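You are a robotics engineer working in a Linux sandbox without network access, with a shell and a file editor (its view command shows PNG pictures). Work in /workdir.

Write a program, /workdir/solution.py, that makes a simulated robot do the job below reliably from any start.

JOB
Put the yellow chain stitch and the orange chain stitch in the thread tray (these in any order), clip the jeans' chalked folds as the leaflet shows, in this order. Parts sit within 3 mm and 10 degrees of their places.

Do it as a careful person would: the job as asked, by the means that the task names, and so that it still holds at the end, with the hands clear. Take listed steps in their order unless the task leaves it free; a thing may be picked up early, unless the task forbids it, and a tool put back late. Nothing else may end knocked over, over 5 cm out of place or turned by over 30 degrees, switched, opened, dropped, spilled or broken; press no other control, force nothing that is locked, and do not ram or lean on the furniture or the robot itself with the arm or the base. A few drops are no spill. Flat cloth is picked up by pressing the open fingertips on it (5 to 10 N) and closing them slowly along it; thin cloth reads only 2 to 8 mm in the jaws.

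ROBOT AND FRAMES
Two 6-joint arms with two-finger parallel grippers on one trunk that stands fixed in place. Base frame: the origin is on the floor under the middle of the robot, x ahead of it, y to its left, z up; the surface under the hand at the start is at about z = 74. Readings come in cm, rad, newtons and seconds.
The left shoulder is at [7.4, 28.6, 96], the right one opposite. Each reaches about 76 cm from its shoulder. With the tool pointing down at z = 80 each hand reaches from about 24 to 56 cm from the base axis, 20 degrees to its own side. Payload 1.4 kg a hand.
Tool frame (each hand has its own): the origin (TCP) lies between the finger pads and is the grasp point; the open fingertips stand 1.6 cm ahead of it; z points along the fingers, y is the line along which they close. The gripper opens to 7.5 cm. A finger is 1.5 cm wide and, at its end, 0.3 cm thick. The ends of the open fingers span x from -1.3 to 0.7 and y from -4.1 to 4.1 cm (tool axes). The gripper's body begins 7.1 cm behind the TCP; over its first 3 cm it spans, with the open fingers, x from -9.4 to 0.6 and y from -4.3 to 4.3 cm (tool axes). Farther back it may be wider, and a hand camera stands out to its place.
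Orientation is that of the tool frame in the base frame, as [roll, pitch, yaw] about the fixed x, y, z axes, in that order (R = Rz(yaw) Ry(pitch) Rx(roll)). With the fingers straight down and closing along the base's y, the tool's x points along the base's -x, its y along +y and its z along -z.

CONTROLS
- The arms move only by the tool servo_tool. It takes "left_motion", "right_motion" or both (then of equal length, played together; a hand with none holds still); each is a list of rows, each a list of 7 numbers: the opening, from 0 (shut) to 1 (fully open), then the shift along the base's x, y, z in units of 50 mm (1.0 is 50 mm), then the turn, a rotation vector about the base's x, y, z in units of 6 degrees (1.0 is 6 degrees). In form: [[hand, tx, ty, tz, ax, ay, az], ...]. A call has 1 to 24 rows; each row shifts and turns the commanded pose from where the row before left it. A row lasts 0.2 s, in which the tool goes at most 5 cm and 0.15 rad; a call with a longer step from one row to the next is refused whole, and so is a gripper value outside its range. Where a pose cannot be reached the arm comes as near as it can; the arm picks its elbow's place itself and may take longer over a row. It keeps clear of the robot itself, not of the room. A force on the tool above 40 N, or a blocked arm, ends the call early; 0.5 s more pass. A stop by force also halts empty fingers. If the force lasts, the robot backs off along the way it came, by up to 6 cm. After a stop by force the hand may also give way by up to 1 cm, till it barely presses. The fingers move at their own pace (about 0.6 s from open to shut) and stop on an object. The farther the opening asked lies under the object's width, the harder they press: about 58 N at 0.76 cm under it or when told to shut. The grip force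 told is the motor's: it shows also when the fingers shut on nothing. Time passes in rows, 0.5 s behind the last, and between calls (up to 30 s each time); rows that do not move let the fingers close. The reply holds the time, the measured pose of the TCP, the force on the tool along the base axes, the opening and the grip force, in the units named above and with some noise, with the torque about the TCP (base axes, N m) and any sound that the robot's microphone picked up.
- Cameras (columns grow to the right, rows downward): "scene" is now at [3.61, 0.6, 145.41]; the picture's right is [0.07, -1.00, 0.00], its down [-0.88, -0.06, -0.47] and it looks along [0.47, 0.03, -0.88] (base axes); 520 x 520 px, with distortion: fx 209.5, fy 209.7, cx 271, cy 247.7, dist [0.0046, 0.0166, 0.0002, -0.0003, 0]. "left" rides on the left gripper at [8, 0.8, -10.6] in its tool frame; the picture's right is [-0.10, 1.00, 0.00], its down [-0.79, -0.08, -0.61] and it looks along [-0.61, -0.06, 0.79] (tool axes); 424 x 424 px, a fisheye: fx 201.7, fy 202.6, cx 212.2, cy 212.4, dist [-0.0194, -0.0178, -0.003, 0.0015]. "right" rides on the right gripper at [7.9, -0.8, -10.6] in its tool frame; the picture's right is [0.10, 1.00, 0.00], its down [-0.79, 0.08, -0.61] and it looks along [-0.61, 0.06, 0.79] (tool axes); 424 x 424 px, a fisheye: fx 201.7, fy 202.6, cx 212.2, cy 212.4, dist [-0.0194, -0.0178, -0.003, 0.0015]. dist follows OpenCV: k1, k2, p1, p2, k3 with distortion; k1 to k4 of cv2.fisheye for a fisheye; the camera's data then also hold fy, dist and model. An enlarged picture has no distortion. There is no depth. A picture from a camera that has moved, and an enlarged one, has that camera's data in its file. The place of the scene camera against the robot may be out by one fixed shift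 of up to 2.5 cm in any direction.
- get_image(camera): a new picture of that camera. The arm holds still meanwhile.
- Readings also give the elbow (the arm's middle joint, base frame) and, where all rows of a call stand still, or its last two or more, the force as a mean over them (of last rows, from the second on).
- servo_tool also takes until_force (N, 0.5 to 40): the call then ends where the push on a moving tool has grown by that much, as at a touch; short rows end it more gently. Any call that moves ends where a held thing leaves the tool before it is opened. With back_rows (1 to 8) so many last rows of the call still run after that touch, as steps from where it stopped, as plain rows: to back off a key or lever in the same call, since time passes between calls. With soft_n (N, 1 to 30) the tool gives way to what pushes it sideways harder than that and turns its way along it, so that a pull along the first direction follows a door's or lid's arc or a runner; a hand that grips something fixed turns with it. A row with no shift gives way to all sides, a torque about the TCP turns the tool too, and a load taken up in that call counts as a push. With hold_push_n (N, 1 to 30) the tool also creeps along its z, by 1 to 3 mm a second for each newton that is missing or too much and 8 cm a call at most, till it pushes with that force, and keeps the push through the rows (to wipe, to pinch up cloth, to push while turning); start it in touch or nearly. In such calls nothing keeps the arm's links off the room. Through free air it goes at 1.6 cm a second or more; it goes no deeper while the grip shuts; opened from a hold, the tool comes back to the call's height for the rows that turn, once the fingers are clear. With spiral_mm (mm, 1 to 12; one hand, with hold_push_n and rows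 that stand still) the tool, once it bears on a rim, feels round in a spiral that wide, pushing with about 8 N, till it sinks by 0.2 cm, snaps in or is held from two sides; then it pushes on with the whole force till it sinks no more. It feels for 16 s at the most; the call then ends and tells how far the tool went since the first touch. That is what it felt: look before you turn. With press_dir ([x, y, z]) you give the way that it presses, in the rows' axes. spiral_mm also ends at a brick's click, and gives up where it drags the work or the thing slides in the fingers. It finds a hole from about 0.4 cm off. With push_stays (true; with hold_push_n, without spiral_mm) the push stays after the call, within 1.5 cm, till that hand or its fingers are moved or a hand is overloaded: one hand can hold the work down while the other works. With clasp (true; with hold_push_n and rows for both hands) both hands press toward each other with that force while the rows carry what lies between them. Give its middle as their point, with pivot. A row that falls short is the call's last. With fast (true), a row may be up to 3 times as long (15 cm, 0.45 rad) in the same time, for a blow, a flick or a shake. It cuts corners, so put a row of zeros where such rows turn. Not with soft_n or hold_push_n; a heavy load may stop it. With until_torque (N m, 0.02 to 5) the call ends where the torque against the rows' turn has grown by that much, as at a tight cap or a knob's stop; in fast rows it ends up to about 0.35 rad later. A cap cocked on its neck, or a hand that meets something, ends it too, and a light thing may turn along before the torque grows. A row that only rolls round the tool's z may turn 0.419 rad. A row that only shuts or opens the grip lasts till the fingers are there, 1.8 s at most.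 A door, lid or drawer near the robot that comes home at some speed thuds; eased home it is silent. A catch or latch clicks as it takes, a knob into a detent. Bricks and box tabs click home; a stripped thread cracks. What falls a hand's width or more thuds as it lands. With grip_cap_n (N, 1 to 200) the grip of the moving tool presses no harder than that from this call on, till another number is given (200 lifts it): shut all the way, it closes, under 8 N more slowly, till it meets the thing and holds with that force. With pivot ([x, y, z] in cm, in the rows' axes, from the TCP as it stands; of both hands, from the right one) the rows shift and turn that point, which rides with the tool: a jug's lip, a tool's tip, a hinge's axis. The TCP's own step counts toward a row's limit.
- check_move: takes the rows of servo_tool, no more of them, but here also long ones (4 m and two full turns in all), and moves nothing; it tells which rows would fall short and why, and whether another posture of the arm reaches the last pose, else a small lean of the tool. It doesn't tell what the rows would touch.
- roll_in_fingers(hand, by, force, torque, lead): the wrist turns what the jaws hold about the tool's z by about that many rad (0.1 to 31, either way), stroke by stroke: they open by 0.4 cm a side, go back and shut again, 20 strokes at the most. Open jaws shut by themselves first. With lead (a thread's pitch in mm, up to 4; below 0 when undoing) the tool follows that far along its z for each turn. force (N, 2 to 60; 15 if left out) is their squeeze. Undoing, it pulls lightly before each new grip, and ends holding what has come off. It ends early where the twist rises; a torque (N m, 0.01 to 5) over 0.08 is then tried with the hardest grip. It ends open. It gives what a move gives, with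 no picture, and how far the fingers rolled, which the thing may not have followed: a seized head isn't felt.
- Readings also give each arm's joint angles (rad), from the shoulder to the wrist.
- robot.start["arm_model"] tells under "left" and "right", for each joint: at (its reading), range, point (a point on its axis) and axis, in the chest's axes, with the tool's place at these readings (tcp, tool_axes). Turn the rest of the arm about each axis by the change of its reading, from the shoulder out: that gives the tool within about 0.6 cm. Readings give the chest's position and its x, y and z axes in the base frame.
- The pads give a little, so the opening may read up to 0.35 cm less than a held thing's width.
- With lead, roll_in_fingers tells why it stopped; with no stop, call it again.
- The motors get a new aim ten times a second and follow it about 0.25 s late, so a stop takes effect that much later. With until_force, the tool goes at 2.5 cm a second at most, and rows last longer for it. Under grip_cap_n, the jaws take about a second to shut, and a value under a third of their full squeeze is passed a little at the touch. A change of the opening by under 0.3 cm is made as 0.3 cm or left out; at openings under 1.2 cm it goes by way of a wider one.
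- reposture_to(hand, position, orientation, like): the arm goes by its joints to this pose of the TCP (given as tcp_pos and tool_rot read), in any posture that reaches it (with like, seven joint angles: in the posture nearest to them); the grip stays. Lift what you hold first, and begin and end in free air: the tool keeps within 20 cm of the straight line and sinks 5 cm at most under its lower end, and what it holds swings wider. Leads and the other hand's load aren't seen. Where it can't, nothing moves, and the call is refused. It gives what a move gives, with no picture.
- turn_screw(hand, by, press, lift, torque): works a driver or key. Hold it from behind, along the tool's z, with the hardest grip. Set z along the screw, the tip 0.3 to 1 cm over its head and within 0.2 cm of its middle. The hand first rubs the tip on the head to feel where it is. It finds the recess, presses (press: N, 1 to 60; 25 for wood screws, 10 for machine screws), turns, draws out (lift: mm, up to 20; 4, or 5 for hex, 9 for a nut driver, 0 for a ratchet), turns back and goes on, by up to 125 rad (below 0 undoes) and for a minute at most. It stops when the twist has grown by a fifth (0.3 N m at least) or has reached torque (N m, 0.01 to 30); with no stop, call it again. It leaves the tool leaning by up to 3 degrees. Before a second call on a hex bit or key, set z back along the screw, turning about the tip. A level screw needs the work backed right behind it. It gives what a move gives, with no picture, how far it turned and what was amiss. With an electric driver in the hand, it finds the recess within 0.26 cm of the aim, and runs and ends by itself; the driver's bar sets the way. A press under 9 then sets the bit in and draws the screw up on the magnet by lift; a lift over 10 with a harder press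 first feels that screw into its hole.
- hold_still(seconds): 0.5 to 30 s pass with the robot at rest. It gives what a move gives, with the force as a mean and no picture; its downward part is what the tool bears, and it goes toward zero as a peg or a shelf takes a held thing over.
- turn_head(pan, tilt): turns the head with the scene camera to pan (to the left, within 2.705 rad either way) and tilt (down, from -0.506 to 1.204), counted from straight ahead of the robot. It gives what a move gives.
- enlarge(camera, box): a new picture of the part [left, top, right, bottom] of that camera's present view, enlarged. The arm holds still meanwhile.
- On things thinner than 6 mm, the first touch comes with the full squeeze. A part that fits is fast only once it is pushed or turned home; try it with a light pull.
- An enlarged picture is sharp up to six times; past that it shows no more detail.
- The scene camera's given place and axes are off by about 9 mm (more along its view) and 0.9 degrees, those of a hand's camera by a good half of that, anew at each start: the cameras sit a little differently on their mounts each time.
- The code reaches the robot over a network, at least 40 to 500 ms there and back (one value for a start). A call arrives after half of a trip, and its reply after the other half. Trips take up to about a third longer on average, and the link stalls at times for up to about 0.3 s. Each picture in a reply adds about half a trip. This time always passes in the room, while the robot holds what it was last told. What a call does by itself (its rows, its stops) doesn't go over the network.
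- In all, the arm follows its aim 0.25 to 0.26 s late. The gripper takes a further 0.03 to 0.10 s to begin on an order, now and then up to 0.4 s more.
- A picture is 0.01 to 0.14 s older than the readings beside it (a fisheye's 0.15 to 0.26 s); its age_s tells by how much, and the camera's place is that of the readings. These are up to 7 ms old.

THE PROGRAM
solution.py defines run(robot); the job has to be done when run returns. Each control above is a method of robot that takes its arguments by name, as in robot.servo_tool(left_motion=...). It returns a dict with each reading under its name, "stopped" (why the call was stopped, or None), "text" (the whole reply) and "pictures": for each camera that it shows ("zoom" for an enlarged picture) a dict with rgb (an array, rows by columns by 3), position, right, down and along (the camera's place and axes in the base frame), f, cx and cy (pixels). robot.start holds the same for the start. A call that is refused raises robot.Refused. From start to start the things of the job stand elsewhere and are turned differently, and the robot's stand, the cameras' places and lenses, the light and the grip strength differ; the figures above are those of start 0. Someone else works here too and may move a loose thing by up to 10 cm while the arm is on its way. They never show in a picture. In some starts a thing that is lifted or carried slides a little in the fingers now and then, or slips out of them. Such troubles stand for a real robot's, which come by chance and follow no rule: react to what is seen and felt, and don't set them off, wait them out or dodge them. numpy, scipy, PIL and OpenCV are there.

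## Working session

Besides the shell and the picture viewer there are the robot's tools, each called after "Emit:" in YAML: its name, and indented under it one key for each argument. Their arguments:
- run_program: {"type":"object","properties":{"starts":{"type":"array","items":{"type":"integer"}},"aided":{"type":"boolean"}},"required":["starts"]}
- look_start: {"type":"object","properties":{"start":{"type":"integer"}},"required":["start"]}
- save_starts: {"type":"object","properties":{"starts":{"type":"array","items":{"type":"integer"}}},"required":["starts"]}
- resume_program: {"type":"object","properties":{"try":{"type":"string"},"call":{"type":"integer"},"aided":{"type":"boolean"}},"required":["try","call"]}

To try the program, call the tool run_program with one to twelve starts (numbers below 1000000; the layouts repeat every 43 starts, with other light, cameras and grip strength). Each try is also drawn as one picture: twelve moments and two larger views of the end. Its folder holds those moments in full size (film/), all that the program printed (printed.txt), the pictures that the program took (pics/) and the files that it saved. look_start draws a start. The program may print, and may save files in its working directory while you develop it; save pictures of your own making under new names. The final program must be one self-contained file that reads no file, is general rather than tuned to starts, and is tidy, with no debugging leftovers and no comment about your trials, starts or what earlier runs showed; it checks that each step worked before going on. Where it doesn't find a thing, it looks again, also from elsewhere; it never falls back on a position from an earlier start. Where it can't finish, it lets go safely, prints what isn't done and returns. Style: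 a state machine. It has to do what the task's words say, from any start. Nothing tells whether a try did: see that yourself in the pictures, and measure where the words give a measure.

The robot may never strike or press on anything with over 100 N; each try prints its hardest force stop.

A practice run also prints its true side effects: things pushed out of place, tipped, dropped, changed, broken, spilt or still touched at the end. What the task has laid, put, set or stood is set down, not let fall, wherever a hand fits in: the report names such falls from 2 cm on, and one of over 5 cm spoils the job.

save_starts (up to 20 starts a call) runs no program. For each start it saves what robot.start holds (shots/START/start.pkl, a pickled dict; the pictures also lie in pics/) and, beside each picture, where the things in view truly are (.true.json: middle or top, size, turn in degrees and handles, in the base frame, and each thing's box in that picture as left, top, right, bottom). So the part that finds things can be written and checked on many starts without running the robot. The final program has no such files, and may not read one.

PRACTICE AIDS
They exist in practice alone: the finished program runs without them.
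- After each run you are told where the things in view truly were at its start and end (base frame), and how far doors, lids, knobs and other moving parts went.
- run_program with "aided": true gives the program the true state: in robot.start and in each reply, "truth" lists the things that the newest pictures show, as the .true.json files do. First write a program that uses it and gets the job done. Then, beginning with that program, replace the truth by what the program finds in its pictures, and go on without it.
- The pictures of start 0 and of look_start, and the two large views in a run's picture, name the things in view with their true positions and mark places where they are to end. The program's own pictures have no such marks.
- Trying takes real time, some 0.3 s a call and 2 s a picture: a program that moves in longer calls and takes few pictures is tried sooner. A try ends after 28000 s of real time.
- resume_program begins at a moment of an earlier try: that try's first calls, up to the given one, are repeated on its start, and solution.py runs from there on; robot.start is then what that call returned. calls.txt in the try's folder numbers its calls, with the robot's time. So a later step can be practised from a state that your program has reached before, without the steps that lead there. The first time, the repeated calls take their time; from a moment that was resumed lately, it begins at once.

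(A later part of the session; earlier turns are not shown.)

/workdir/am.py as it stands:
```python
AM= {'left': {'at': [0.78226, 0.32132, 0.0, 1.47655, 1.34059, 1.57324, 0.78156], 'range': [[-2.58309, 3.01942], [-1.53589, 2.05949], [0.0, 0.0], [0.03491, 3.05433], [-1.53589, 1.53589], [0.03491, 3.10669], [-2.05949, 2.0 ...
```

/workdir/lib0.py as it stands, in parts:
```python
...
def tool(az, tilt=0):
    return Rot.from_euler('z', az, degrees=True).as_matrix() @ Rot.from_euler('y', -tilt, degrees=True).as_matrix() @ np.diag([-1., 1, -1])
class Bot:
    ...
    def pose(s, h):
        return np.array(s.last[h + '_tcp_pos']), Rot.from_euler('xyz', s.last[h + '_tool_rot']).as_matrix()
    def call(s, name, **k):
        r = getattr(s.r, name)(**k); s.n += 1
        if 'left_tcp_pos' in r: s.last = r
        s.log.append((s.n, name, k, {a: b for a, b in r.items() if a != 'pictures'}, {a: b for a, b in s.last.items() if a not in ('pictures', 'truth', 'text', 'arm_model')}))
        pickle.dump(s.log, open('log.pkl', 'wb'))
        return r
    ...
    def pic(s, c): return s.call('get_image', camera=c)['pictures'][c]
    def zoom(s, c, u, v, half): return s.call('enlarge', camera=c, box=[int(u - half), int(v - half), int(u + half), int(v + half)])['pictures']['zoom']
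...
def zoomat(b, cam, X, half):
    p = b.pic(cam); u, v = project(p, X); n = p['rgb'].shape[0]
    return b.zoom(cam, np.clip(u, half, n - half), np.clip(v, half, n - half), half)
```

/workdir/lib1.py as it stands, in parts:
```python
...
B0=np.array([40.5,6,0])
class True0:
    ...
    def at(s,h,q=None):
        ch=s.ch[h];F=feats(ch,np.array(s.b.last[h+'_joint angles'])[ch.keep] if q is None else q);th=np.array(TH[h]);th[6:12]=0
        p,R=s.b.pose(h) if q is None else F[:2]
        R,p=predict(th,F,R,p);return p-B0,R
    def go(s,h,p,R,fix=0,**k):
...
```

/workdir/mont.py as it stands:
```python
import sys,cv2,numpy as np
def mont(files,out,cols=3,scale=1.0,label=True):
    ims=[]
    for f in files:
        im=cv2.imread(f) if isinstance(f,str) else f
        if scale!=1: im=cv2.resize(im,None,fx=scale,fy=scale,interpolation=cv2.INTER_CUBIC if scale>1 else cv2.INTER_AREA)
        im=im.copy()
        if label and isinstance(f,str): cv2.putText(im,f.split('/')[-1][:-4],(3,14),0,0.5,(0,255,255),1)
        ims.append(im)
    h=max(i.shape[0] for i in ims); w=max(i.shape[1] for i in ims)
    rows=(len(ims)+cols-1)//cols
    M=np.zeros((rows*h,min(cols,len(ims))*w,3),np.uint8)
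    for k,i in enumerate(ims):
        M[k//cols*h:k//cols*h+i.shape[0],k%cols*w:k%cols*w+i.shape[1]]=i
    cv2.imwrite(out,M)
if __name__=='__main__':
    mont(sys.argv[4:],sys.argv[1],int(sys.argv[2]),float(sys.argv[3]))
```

View /workdir/m1.png

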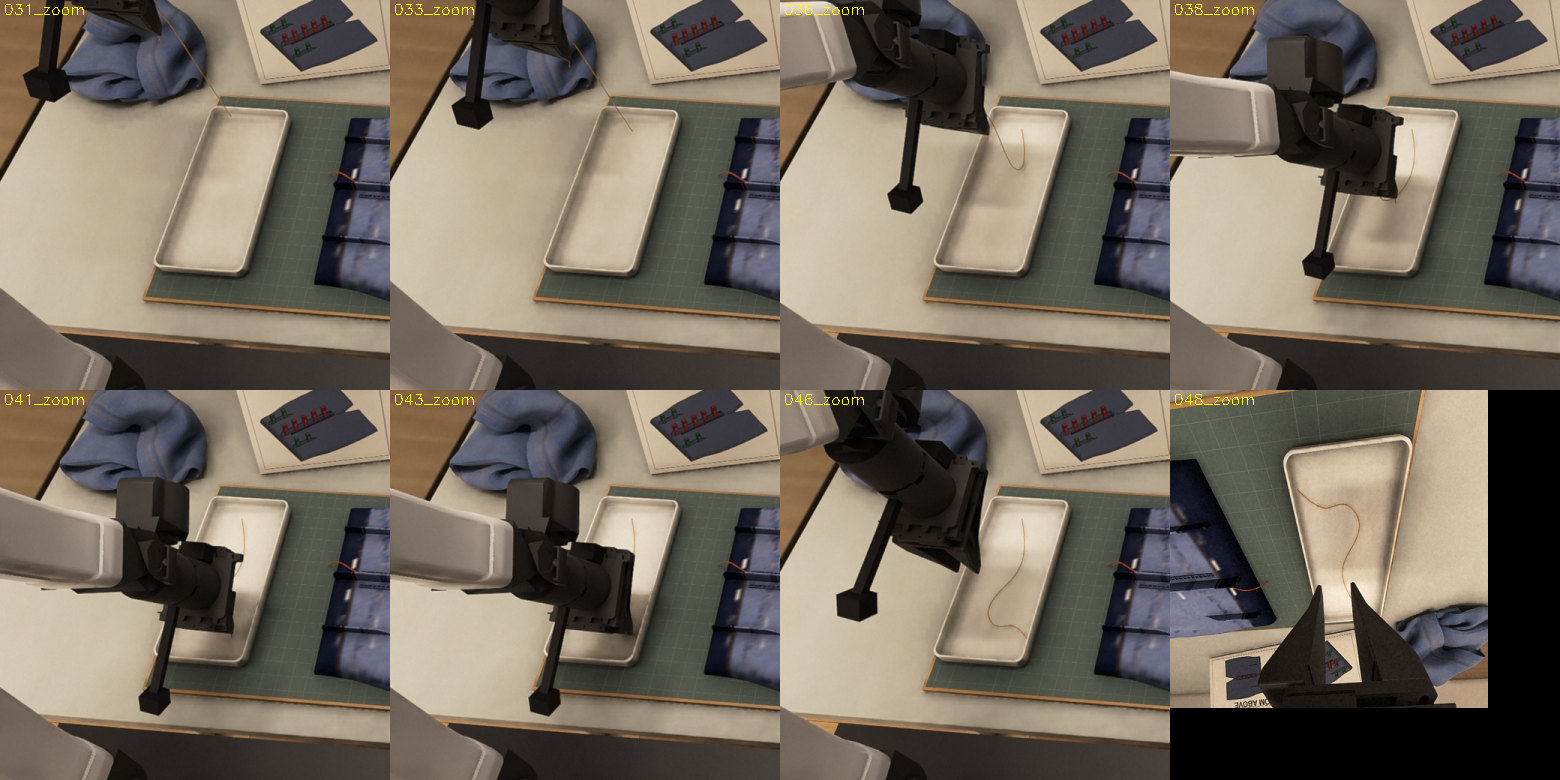

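```bash
cd /workdir; cat > body.py <<'EOF'
def red(r, near):
    for t in r.get('truth', []):
        if 'clip' in t['name'] and np.linalg.norm((np.array(t['centre']) - B0 - near)[:2]) < 3: print('    ', t['name'], np.array(t['centre']) - B0, t['yaw'], t['tilt'], t['foot_top_z'])
def run(robot):
    b = Bot(robot); T = True0(b)
    b.go('left', [32, 33, 95], tool(0, 10))
    def see(half=45):
        red(b.call('enlarge', camera='right', box=[212 - half, 170 - half, 212 + half, 170 + half]), T.at('right')[0])
    for x, y, off in ((-10, -.5, 0), (-5, -4.7, .25)):
        R = tool(0, 10)
        T.go('right', [x, -25, 84], R, g=.35)
        T.go('right', [x, -25, 79.3], R, fix=2, step=1); see()
        b.go('right', g=0, still=3); see()
        T.go('right', [x, -25, 81.5], R, step=.3); see()
        T.go('right', [x, -25, 88], R)
        R = tool(90, 10)
        T.go('right', [off, y, 88], R)
        T.go('right', [off, y, 84.5], R, fix=2); see()
        for k in range(5):
            r = b.go('right', [0, 0, -.6], rel=True, step=.2, still=2)
            if k % 2 == 0: see()
        b.go('right', g=.3, still=3); see()
        T.go('right', [0, y - 1, 88], R, reset=0); see()
    b.go('right', [32, -20, 92], tool(20, 10))
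    for box in ([200, 205, 290, 295],): b.call('enlarge', camera='scene', box=box)
    for box in ([225, 150, 295, 205], [240, 160, 290, 205]): b.call('enlarge', camera='scene', box=box)
EOF
cat lib0.py lib1.py body.py > solution.py
```

```text
(no output)
```

Emit:
run_program:
  starts: [0]
  aided: true

```text
start 0: the program ran to its end; ended at 75 s after 58 calls; force stops 0; side effects: none; picture: runs/008_start0/film.png
truly, at the start (base frame, cm): yellow chain stitch middle [39.1, 11.1, 77.5]; tray top [40.5, 36.0, 75.3], turned 0.0 degrees; orange chain stitch middle [41.9, 11.1, 77.5]; red fold clip middle [30.5, -19.0, 77.2], turned 0.0 degrees; red fold clip middle [35.5, -19.0, 77.2], turned 0.0 degrees; red fold clip middle [40.5, -19.0, 77.2], turned 0.0 degrees; red fold clip middle [45.5, -19.0, 77.2], turned 0.0 degrees; red fold clip middle [50.5, -19.0, 77.2], turned 0.0 degrees; green dart clip middle [36.1, -32.9, 74.6], turned 22.0 degrees; green dart clip middle [27.4, -29.3, 76.7], turned 57.0 degrees; green dart clip middle [37.9, -23.7, 76.7], turned -175.0 degrees; green dart clip middle [39.3, -34.8, 75.8], turned -157.0 degrees; jeans on the padded form middle [40.5, 4.5, 77.2], turned -90.0 degrees; unpicking board middle [40.5, 6.0, 75.0], turned -90.0 degrees; thread tray middle [40.5, 36.0, 76.0], turned 0.0 degrees
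truly, at the end (base frame, cm): yellow chain stitch middle [39.1, 11.1, 77.5]; tray top [40.5, 36.0, 75.3], turned 0.0 degrees; red fold clip middle [40.5, 5.5, 80.0], turned 90.0 degrees; red fold clip middle [40.5, 1.6, 80.0], turned 90.0 degrees; red fold clip middle [40.5, -19.0, 77.2], turned 0.0 degrees; red fold clip middle [45.5, -19.0, 77.2], turned 0.0 degrees; red fold clip middle [50.5, -19.0, 77.2], turned 0.0 degrees; green dart clip middle [36.1, -32.9, 74.6], turned 22.0 degrees; green dart clip middle [27.4, -29.3, 76.7], turned 57.0 degrees; green dart clip middle [37.9, -23.7, 76.7], turned -175.0 degrees; green dart clip middle [39.3, -34.8, 75.8], turned -157.0 degrees; thread tray middle [40.5, 36.0, 76.0], turned 0.0 degrees; jeans on the padded form middle [40.5, 4.5, 77.2], turned -90.0 degrees; unpicking board middle [40.5, 6.0, 75.0], turned -90.0 degrees
 0.27] F [3.1, 1.0, -0.1] w 2.62 0.1 None []
31 t42.6 right at [ 35.56 -17.81  79.41] err [ 0.01 -0.03 -0.05] [ 0.25 -0.04  0.54] F [0.0, 0.8, 0.7] w 2.62 0.1 None []
32 t43.8 right at [ 35.6  -17.8   79.46] err [-0.04 -0.07 -0.1 ] [-0.02 -0.01  0.37] F [-1.3, -0.4, -0.1] w 2.62 0.1 None []
     red fold clip [ -5.  -25.   77.2] 0.0 0 [74.9, 79.5]
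34 t46.0 right at [ 35.54 -18.19  79.47] err [-0.1  -0.46 -0.09] [-0.86  0.2  -0.18] F [0.4, 0.4, 0.4] w 1.03 58.0 None []
     red fold clip [ -5.1 -24.9  77.2] 0.0 1 [74.9, 79.6]
36 t48.7 right at [ 35.55 -18.09  81.33] err [-0.02 -0.29 -0.33] [-0.69  0.34 -0.33] F [0.4, -0.3, -1.0] w 1.03 57.5 None []
     red fold clip [ -5.1 -24.8  79.1] 0.0 0 [76.8, 81.4]
38 t50.3 right at [ 35.3  -18.13  87.67] err [-0.1  -0.27 -0.35] [-0.57  0.44 -0.03] F [0.3, -0.3, -2.3] w 1.03 57.4 None []
39 t53.6 right at [40.03  2.81 88.01] err [-0.08 -0.2  -0.02] [ 0.1  -0.49 -0.14] F [-6.9, -7.3, -1.5] w 1.01 58.0 None []
40 t54.5 right at [40.16  2.92 84.53] err [ 0.05 -0.09 -0.02] [ 0.08 -0.36 -0.12] F [0.0, 0.7, 1.3] w 1.01 57.5 None []
41 t55.8 right at [40.14  2.98 84.53] err [ 0.08 -0.12 -0.04] [ 0.07 -0.16 -0.12] F [-6.5, -6.3, -0.5] w 1.01 58.1 None []
     red fold clip [-0.1 -4.5 82. ] 90.0 1 [79.7, 84.4]
43 t58.0 right at [40.15  3.05 84.25] err [ 0.09 -0.05  0.28] [ 0.19 -0.32  0.01] F [-0.1, 0.7, 0.6] w 1.01 58.0 None []
     red fold clip [-0.1 -4.5 81.7] 90.0 1 [79.4, 84.0]
45 t60.1 right at [40.19  3.08 83.56] err [ 0.13 -0.02  0.19] [ 0.08 -0.44 -0.01] F [-1.6, -1.0, 0.1] w 1.01 58.2 None []
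46 t61.9 right at [40.2   3.08 83.12] err [ 0.14 -0.02  0.35] [ 0.08 -0.44 -0.01] F [0.4, 0.0, 0.4] w 1.01 58.3 None []
     red fold clip [ 0.  -4.5 80.6] 90.0 1 [78.2, 82.9]
48 t64.2 right at [40.22  3.09 82.52] err [ 0.16 -0.01  0.35] [ 0.09 -0.5  -0.02] F [0.9, 0.2, 2.1] w 1.01 57.6 None []
49 t66.0 right at [40.25  3.17 82.5 ] err [0.19 0.07 0.93] [ 0.21 -0.61 -0.04] F [2.1, 2.4, 5.0] w 1.01 58.1 None []
     red fold clip [ 0.  -4.4 80. ] 90.0 1 [77.7, 82.3]
51 t68.4 right at [40.11  3.06 82.13] err [ 0.05 -0.04  0.56] [ 0.09 -0.61 -0.15] F [-0.9, -0.1, 1.7] w 2.22 0.0 None []
     red fold clip [ 0.  -4.4 80. ] 90.0 0 [77.7, 82.3]
53 t70.0 right at [39.67  1.98 87.64] err [-0.21 -0.   -0.4 ] [-0.48  0.08  0.03] F [5.9, 5.7, 0.2] w 2.22 0.1 None []
     red fold clip [ 0.  -4.4 80. ] 90.0 0 [77.7, 82.3]
55 t73.2 right at [ 31.95 -19.94  91.8 ] err [-0.05  0.06 -0.2 ] [0.01 0.22 0.45] F [4.5, 3.2, 0.8] w 2.22 0.2 None []
```

```bash
cd /workdir; R=$(ls -d runs/* | tail -1); head -32 $R/printed.txt | cut -c1-200;  python3 mont.py m1.png 5 0.8 $(ls $R/pics/*zoom.png | head -9;ls $R/pics/*zoom.png | sed -n 19p )
```

```text
1 t2.4 left at [31.96 33.12 95.19] err [-0.04  0.12  0.19] [ 0.2  -0.08  0.24] F [4.0, -0.8, 1.2] w 7.5 0.1 None []
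2 t4.0 right at [ 30.53 -18.09  84.12] err [ 0.   -0.2   0.05] [ 0.17  0.32 -0.08] F [2.0, 1.1, 0.8] w 2.64 0.0 None []
3 t5.8 right at [ 30.77 -17.77  79.71] err [0.06 0.03 0.21] [0.2  0.22 0.01] F [-0.7, -0.9, 1.0] w 2.64 0.0 None []
4 t7.0 right at [ 30.7  -17.86  79.42] err [ 0.05 -0.03  0.13] [ 0.12 -0.08  0.06] F [0.3, -0.5, 0.7] w 2.64 0.0 None []
5 t8.3 right at [ 30.66 -17.84  79.44] err [-0.01 -0.07  0.07] [-0.09  0.07  0.19] F [-1.0, -0.2, 0.5] w 2.64 0.0 None []
     red fold clip [-10.  -25.   77.2] 0.0 0 [74.9, 79.5]
7 t10.5 right at [ 30.62 -18.17  79.43] err [-0.05 -0.4   0.06] [-0.97 -0.02  0.09] F [1.2, -0.7, 0.1] w 1.03 57.6 None []
     red fold clip [-10.1 -25.   77.2] 1.0 1 [74.9, 79.5]
9 t13.2 right at [ 30.53 -18.07  81.4 ] err [-0.09 -0.22 -0.24] [-0.66  0.1   0.01] F [0.0, -0.4, -0.4] w 1.03 57.8 None []
     red fold clip [-10.2 -24.8  79.2] 1.0 1 [76.9, 81.5]
11 t14.8 right at [ 30.26 -18.16  87.78] err [-0.16 -0.22 -0.2 ] [-0.56  0.    0.02] F [-0.7, -1.2, -2.4] w 1.03 58.2 None []
12 t18.1 right at [39.85  7.26 88.18] err [ 0.08 -0.05  0.17] [ 0.17 -0.19 -0.4 ] F [-5.7, -6.5, -1.0] w 1.01 58.5 None []
13 t19.1 right at [39.79  7.26 84.62] err [ 0.04 -0.03  0.11] [-0.12 -0.09 -0.03] F [7.0, 8.6, 0.5] w 1.01 58.2 None []
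14 t20.4 right at [39.8   7.22 84.53] err [ 0.1  -0.1   0.13] [-0.23 -0.18 -0.18] F [1.5, 1.1, 3.2] w 1.01 58.0 None []
15 t21.6 right at [39.77  7.24 84.53] err [ 0.12 -0.15  0.15] [-0.35 -0.26 -0.22] F [1.5, 1.0, 1.3] w 1.01 58.4 None []
     red fold clip [-0.3 -0.5 81.9] 90.0 2 [79.6, 84.3]
17 t23.8 right at [40.    7.42 84.12] err [0.35 0.03 0.34] [ 0.14 -0.86  0.06] F [0.7, 0.7, 2.1] w 1.01 58.1 None []
     red fold clip [-0.1 -0.4 81.5] 91.0 2 [79.2, 83.8]
19 t26.0 right at [40.01  7.43 83.59] err [0.36 0.04 0.41] [ 0.14 -1.03  0.03] F [-0.4, -0.4, -0.2] w 1.01 57.8 None []
20 t27.8 right at [40.04  7.38 83.08] err [ 0.39 -0.01  0.5 ] [ 0.14 -1.03  0.03] F [-0.1, -0.3, 1.5] w 1.01 57.1 None []
     red fold clip [ 0.  -0.4 80.5] 91.0 2 [78.1, 82.8]
22 t30.2 right at [40.04  7.4  82.63] err [0.39 0.01 0.65] [ 0.26 -1.03  0.03] F [2.1, 3.0, 2.8] w 1.01 58.4 None []
23 t31.9 right at [40.02  7.46 82.56] err [0.37 0.07 1.18] [ 0.37 -1.02  0.03] F [4.3, 5.2, 5.4] w 1.01 57.9 None []
     red fold clip [ 0.  -0.4 80. ] 90.0 2 [77.7, 82.3]
25 t34.2 right at [39.64  7.18 81.54] err [-0.01 -0.21  0.16] [-0.3  -0.04  0.11] F [-2.1, -2.4, 0.5] w 2.22 0.1 None []
     red fold clip [ 0.  -0.4 80. ] 90.0 0 [77.7, 82.3]
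27 t35.8 right at [39.64  6.3  87.7 ] err [-0.14  0.02 -0.31] [-0.21  0.21 -0.04] F [3.8, 4.9, 1.0] w 2.22 0.0 None []
     red fold clip [ 0.  -0.5 80. ] 90.0 0 [77.7, 82.3]
29 t39.6 right at [ 35.38 -17.84  83.95] err [-0.11 -0.01 -0.15] [0.01 0.27 0.51] F [4.3, 2.0, -0.9] w 2.62 0.2 None []
30 t41.4 right at [ 35.74 -17.75  79.56] err [0.09 0.01 0.05] [ 0.13 -0.08  0.27] F [3.1, 1.0, -0.1] w 2.62 0.1 None []
31 t42.6 right at [ 35.56 -17.81  79.41] err [ 0.01 -0.03 -0.05] [ 0.25 -0.04  0.54] F [0.0, 0.8, 0.7] w 2.62 0.1 None []
32 t43.8 right at [ 35.6  -17.8   79.46] err [-0.04 -0.07 -0.1 ] [-0.02 -0.01  0.37] F [-1.3, -0.4, -0.1] w 2.62 0.1 None []
```

View /workdir/m1.png

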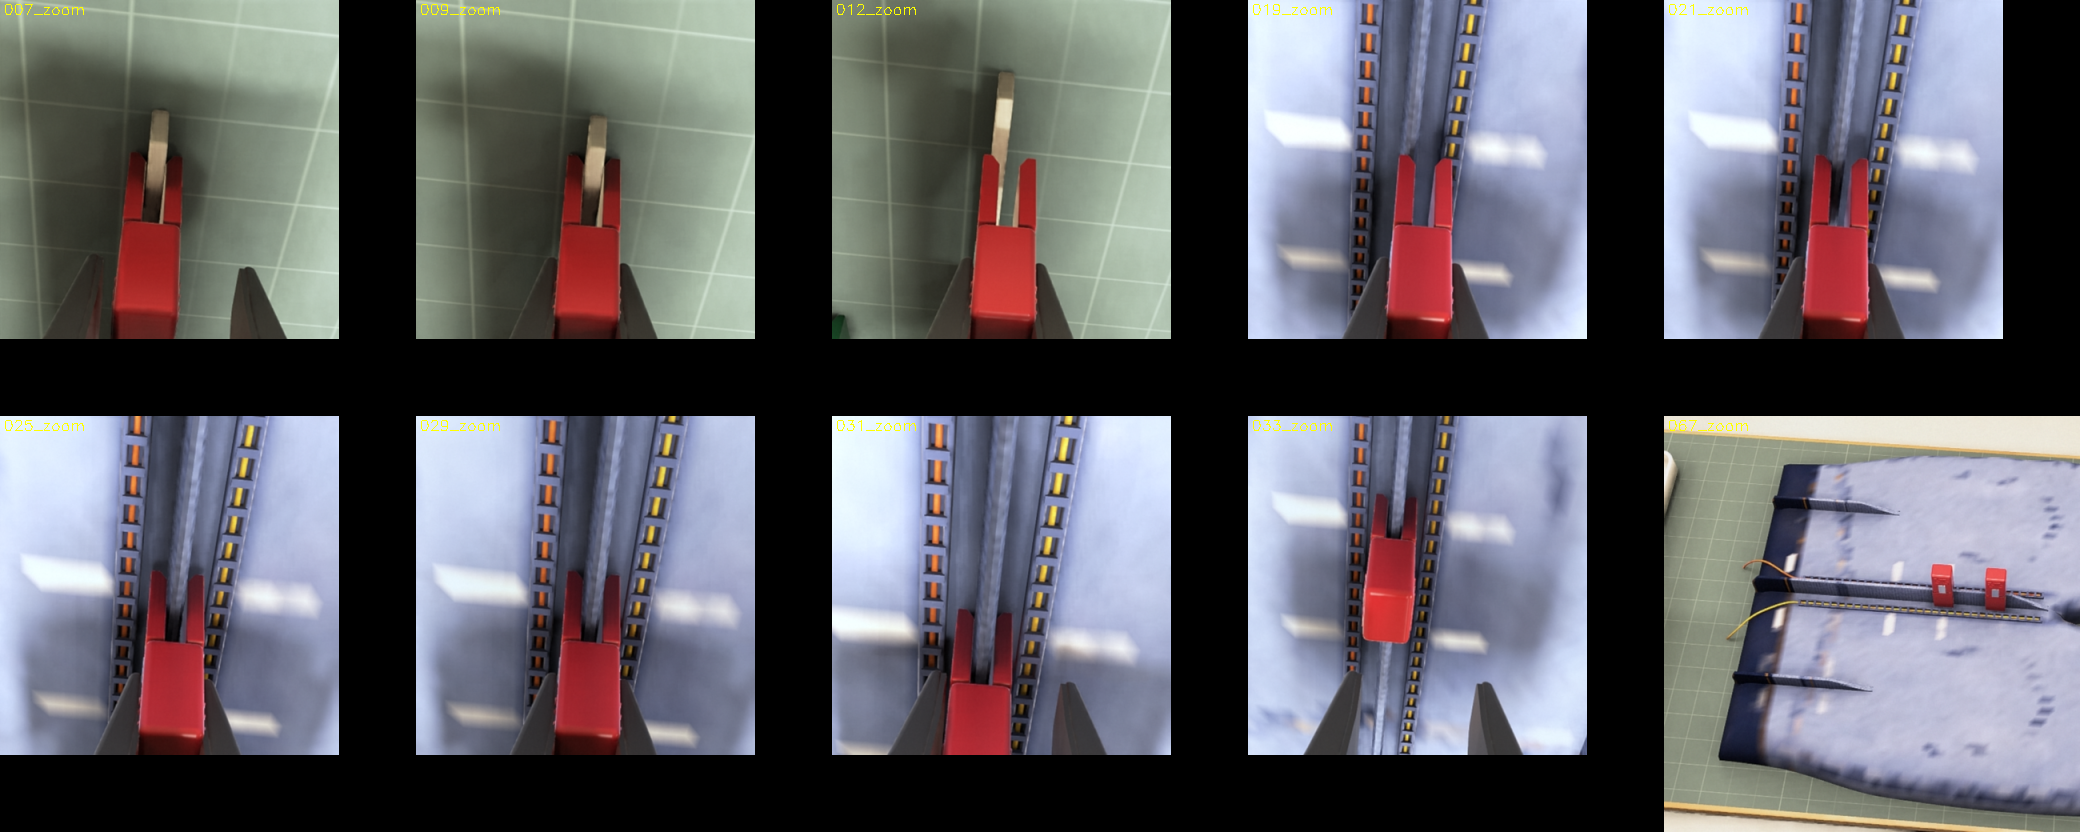

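```bash
cd /workdir; cat > body.py <<'EOF'
def red(r, near):
    for t in r.get('truth', []):
        if 'clip' in t['name'] and np.linalg.norm((np.array(t['centre']) - B0 - near)[:2]) < 3: print('    ', t['name'], np.array(t['centre']) - B0, t['yaw'], t['tilt'], t['foot_top_z'])
def run(robot):
    robot.start['arm_model'] = AM
    b = Bot(robot); T = True0(b); b.grip['right'] = 0
    def see(half=45):
        red(b.call('enlarge', camera='right', box=[212 - half, 170 - half, 212 + half, 170 + half]), T.at('right')[0])
    for f in (10, 20, 30):
        r = b.go('right', still=8, hold_push_n=f); see()
    for k in range(3):
        r = b.go('right', [0, 0, .7], rel=True, step=.3, still=2); see()
    # leaflet
    b.go('right', [0, 0, 6], rel=True); b.go('right', [30, -25, 92], tool(0, 10))
    b.cmd['left'] = b.pose('left')
    b.go('left', [58, 15, 88], tool(-5, 50), g=1)
    for dz in (0,):
        p = b.pic('left')
        b.zoom('left', 212, 200, 130)
EOF
cat lib0.py lib1.py am.py body.py > solution.py
```

```text
(no output)
```

Emit:
resume_program:
  try: "008_start0"
  call: 23
  aided: true

```text
start 0: the program ran to its end; ended at 56 s after 17 calls; force stops 0; side effects: none; picture: runs/009_start0/film.png
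truly, at the start (base frame, cm): yellow chain stitch middle [39.1, 11.1, 77.5]; tray top [40.5, 36.0, 75.3], turned 0.0 degrees; orange chain stitch middle [41.9, 11.1, 77.5]; red fold clip middle [30.5, -19.0, 77.2], turned 0.0 degrees; red fold clip middle [35.5, -19.0, 77.2], turned 0.0 degrees; red fold clip middle [40.5, -19.0, 77.2], turned 0.0 degrees; red fold clip middle [45.5, -19.0, 77.2], turned 0.0 degrees; red fold clip middle [50.5, -19.0, 77.2], turned 0.0 degrees; green dart clip middle [36.1, -32.9, 74.6], turned 22.0 degrees; green dart clip middle [27.4, -29.3, 76.7], turned 57.0 degrees; green dart clip middle [37.9, -23.7, 76.7], turned -175.0 degrees; green dart clip middle [39.3, -34.8, 75.8], turned -157.0 degrees; jeans on the padded form middle [40.5, 4.5, 77.2], turned -90.0 degrees; unpicking board middle [40.5, 6.0, 75.0], turned -90.0 degrees; thread tray middle [40.5, 36.0, 76.0], turned 0.0 degrees
truly, at the end (base frame, cm): yellow chain stitch middle [32.4, -11.7, 77.5]; tray top [38.6, 16.5, 75.3], turned -8.0 degrees; red fold clip middle [30.0, -18.5, 78.6], turned 161.0 degrees; red fold clip middle [25.9, -37.2, 77.2], turned -8.0 degrees; red fold clip middle [30.8, -37.9, 77.2], turned -8.0 degrees; red fold clip middle [35.7, -38.6, 77.2], turned -8.0 degrees; red fold clip middle [40.8, -39.2, 77.4], turned -7.0 degrees; green dart clip middle [31.5, -51.1, 74.6], turned 80.0 degrees; green dart clip middle [27.5, -42.2, 76.7], turned 177.0 degrees; green dart clip middle [34.0, -51.3, 75.8], turned 171.0 degrees; jeans on the padded form middle [31.6, -18.4, 77.2], turned -109.0 degrees; unpicking board middle [34.4, -13.2, 75.0], turned -98.0 degrees; taking-in leaflet middle [74.5, 18.9, 87.3], turned -77.0 degrees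; thread tray middle [38.6, 16.5, 76.0], turned -8.0 degrees
1 t34.6 right at [39.98  7.53 82.46] err [-0.03  0.07 -0.13] [ 0.12 -0.22 -0.27] F [-2.4, -3.1, 8.4] w 1.01 57.8 None []
     red fold clip [ 0.  -0.3 80. ] 90.0 1 [77.7, 82.3]
3 t37.6 right at [39.99  7.67 82.24] err [-0.02  0.21 -0.35] [-0.17 -0.01 -0.8 ] F [-3.1, -6.5, 17.0] w 1.01 57.7 None []
     red fold clip [ 0.  -0.3 80. ] 90.0 2 [77.6, 82.3]
5 t40.7 right at [40.01  7.9  82.03] err [ 0.    0.44 -0.56] [-1.04  0.36 -1.36] F [-5.4, -6.6, 26.4] w 1.01 58.2 None []
     red fold clip [ 0.  -0.2 80. ] 89.0 3 [77.6, 82.3]
7 t42.9 right at [40.    7.93 82.09] err [-0.01  0.47 -1.2 ] [-1.04  0.19 -1.39] F [-3.5, -5.1, 23.1] w 1.01 58.3 None []
     red fold clip [ 0.  -0.1 80. ] 89.0 3 [77.6, 82.3]
9 t45.2 right at [40.01  7.95 82.13] err [ 0.    0.49 -1.86] [-1.04  0.19 -1.39] F [-2.3, -2.5, 22.6] w 1.01 58.0 None []
     red fold clip [ 0.  -0.1 80. ] 89.0 3 [77.6, 82.3]
11 t47.4 right at [40.04  7.95 82.19] err [ 0.03  0.49 -2.5 ] [-0.92  0.19 -1.27] F [-3.8, -4.8, 19.5] w 1.01 58.2 None []
     red fold clip [ 0.  -0.1 80. ] 89.0 2 [77.6, 82.3]
13 t49.1 right at [40.05  8.43 82.58] err [ 0.04  0.97 -8.11] [-0.59  0.54 -0.69] F [-6.5, -7.7, 5.6] w 1.03 57.3 None []
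14 t52.5 right at [ 30.15 -23.48  83.07] err [ 0.15  1.52 -8.93] [1.39 0.09 0.74] F [1.7, -0.3, -0.8] w 0.0 40.4 stopped in row 12 (right hand): the held thing left the tool; the commanded pose is now the measured one ['stopped in row 12 (right hand): the held thing left the tool; the commanded pose is now the measured one']
15 t55.1 left at [57.85 15.14 88.18] err [-0.15  0.14  0.18] [-0.12  0.11 -0.06] F [-3.8, 1.4, 1.3] w 7.5 0.1 None []
```

```bash
cd /workdir; R=$(ls -d runs/* | tail -1); python3 mont.py m1.png 4 0.8 $(ls $R/pics/*.png | tail -8)
```

```text
(no output)
```

View /workdir/m1.png

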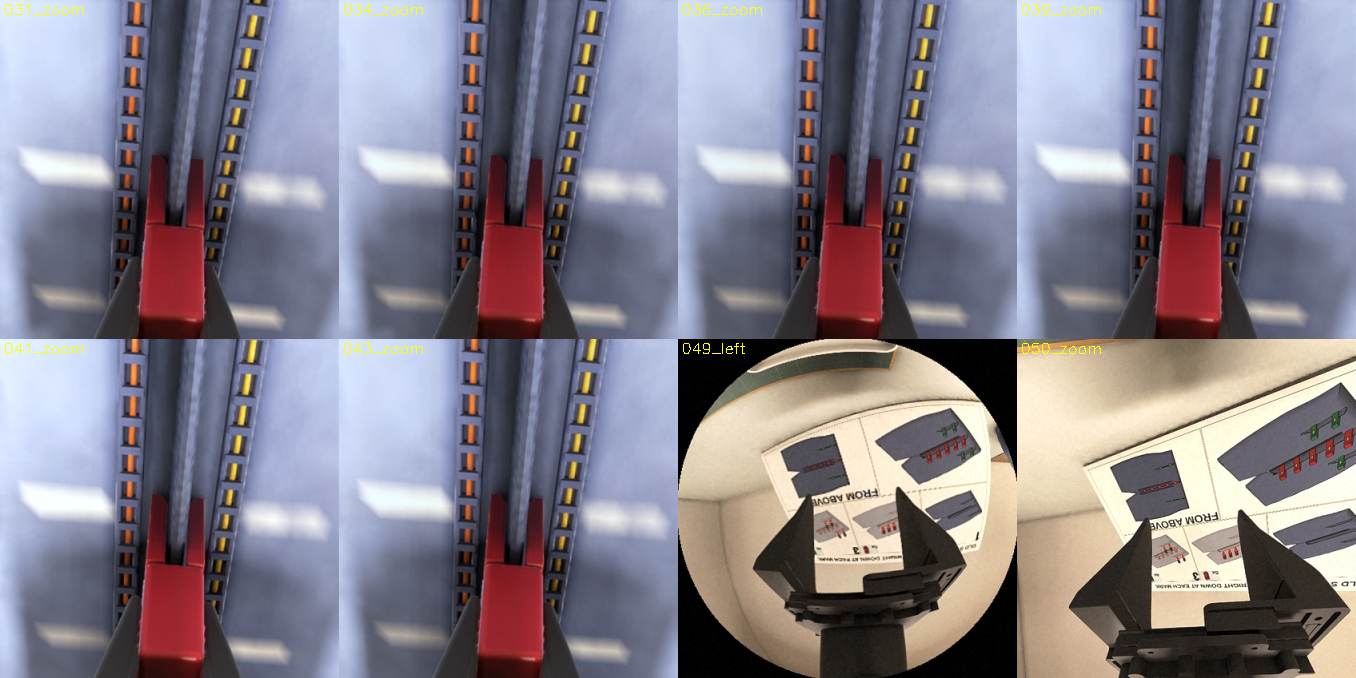

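```bash
cd /workdir; cat > body.py <<'EOF'
def run(robot):
    b = Bot(robot)
    b.go('left', [58, 13, 87], tool(5, 50), g=1)
    for X, h in (([71.5, 8.5, 80], 42), ([68, 27, 80], 65)):
        zoomat(b, 'left', X, h)
    b.go('left', [57, 24, 87], tool(12, 50), g=1)
    zoomat(b, 'left', [68, 27, 80], 65)
EOF
cat lib0.py body.py > solution.py
```

```text
(no output)
```

Emit:
run_program:
  starts: [0]
  aided: true

```text
start 0: the program ran to its end; ended at 6 s after 8 calls; force stops 0; side effects: none; picture: runs/010_start0/film.png
truly, at the start (base frame, cm): yellow chain stitch middle [39.1, 11.1, 77.5]; tray top [40.5, 36.0, 75.3], turned 0.0 degrees; orange chain stitch middle [41.9, 11.1, 77.5]; red fold clip middle [30.5, -19.0, 77.2], turned 0.0 degrees; red fold clip middle [35.5, -19.0, 77.2], turned 0.0 degrees; red fold clip middle [40.5, -19.0, 77.2], turned 0.0 degrees; red fold clip middle [45.5, -19.0, 77.2], turned 0.0 degrees; red fold clip middle [50.5, -19.0, 77.2], turned 0.0 degrees; green dart clip middle [36.1, -32.9, 74.6], turned 22.0 degrees; green dart clip middle [27.4, -29.3, 76.7], turned 57.0 degrees; green dart clip middle [37.9, -23.7, 76.7], turned -175.0 degrees; green dart clip middle [39.3, -34.8, 75.8], turned -157.0 degrees; jeans on the padded form middle [40.5, 4.5, 77.2], turned -90.0 degrees; unpicking board middle [40.5, 6.0, 75.0], turned -90.0 degrees; thread tray middle [40.5, 36.0, 76.0], turned 0.0 degrees
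truly, at the end (base frame, cm): yellow chain stitch middle [39.1, 11.1, 77.5]; tray top [40.5, 36.0, 75.3], turned 0.0 degrees; orange chain stitch middle [41.9, 11.1, 77.5]; red fold clip middle [30.5, -19.0, 77.2], turned 0.0 degrees; red fold clip middle [35.5, -19.0, 77.2], turned 0.0 degrees; red fold clip middle [40.5, -19.0, 77.2], turned 0.0 degrees; red fold clip middle [45.5, -19.0, 77.2], turned 0.0 degrees; red fold clip middle [50.5, -19.0, 77.2], turned 0.0 degrees; green dart clip middle [36.1, -32.9, 74.6], turned 22.0 degrees; green dart clip middle [27.4, -29.3, 76.7], turned 57.0 degrees; green dart clip middle [37.9, -23.7, 76.7], turned -175.0 degrees; green dart clip middle [39.3, -34.8, 75.8], turned -157.0 degrees; taking-in leaflet middle [74.5, 18.9, 87.3], turned -77.0 degrees; thread tray middle [40.5, 36.0, 76.0], turned 0.0 degrees; unpicking board middle [40.5, 6.0, 75.0], turned -90.0 degrees; jeans on the padded form middle [40.5, 4.5, 77.2], turned -90.0 degrees
1 t2.5 left at [57.75 12.98 87.17] err [-0.25 -0.02  0.17] [-0.29  0.07 -0.37] F [-7.3, 1.6, 0.5] w 7.5 0.1 None []
6 t5.5 left at [57.02 23.92 86.91] err [ 0.02 -0.08 -0.09] [ 0.34  0.28 -0.27] F [1.4, -0.8, -0.6] w 7.5 0.1 None []
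```

```bash
cd /workdir; R=$(ls -d runs/* | tail -1); python3 mont.py m1.png 3 1.5 $(ls $R/pics/*zoom.png)
```

```text
(no output)
```

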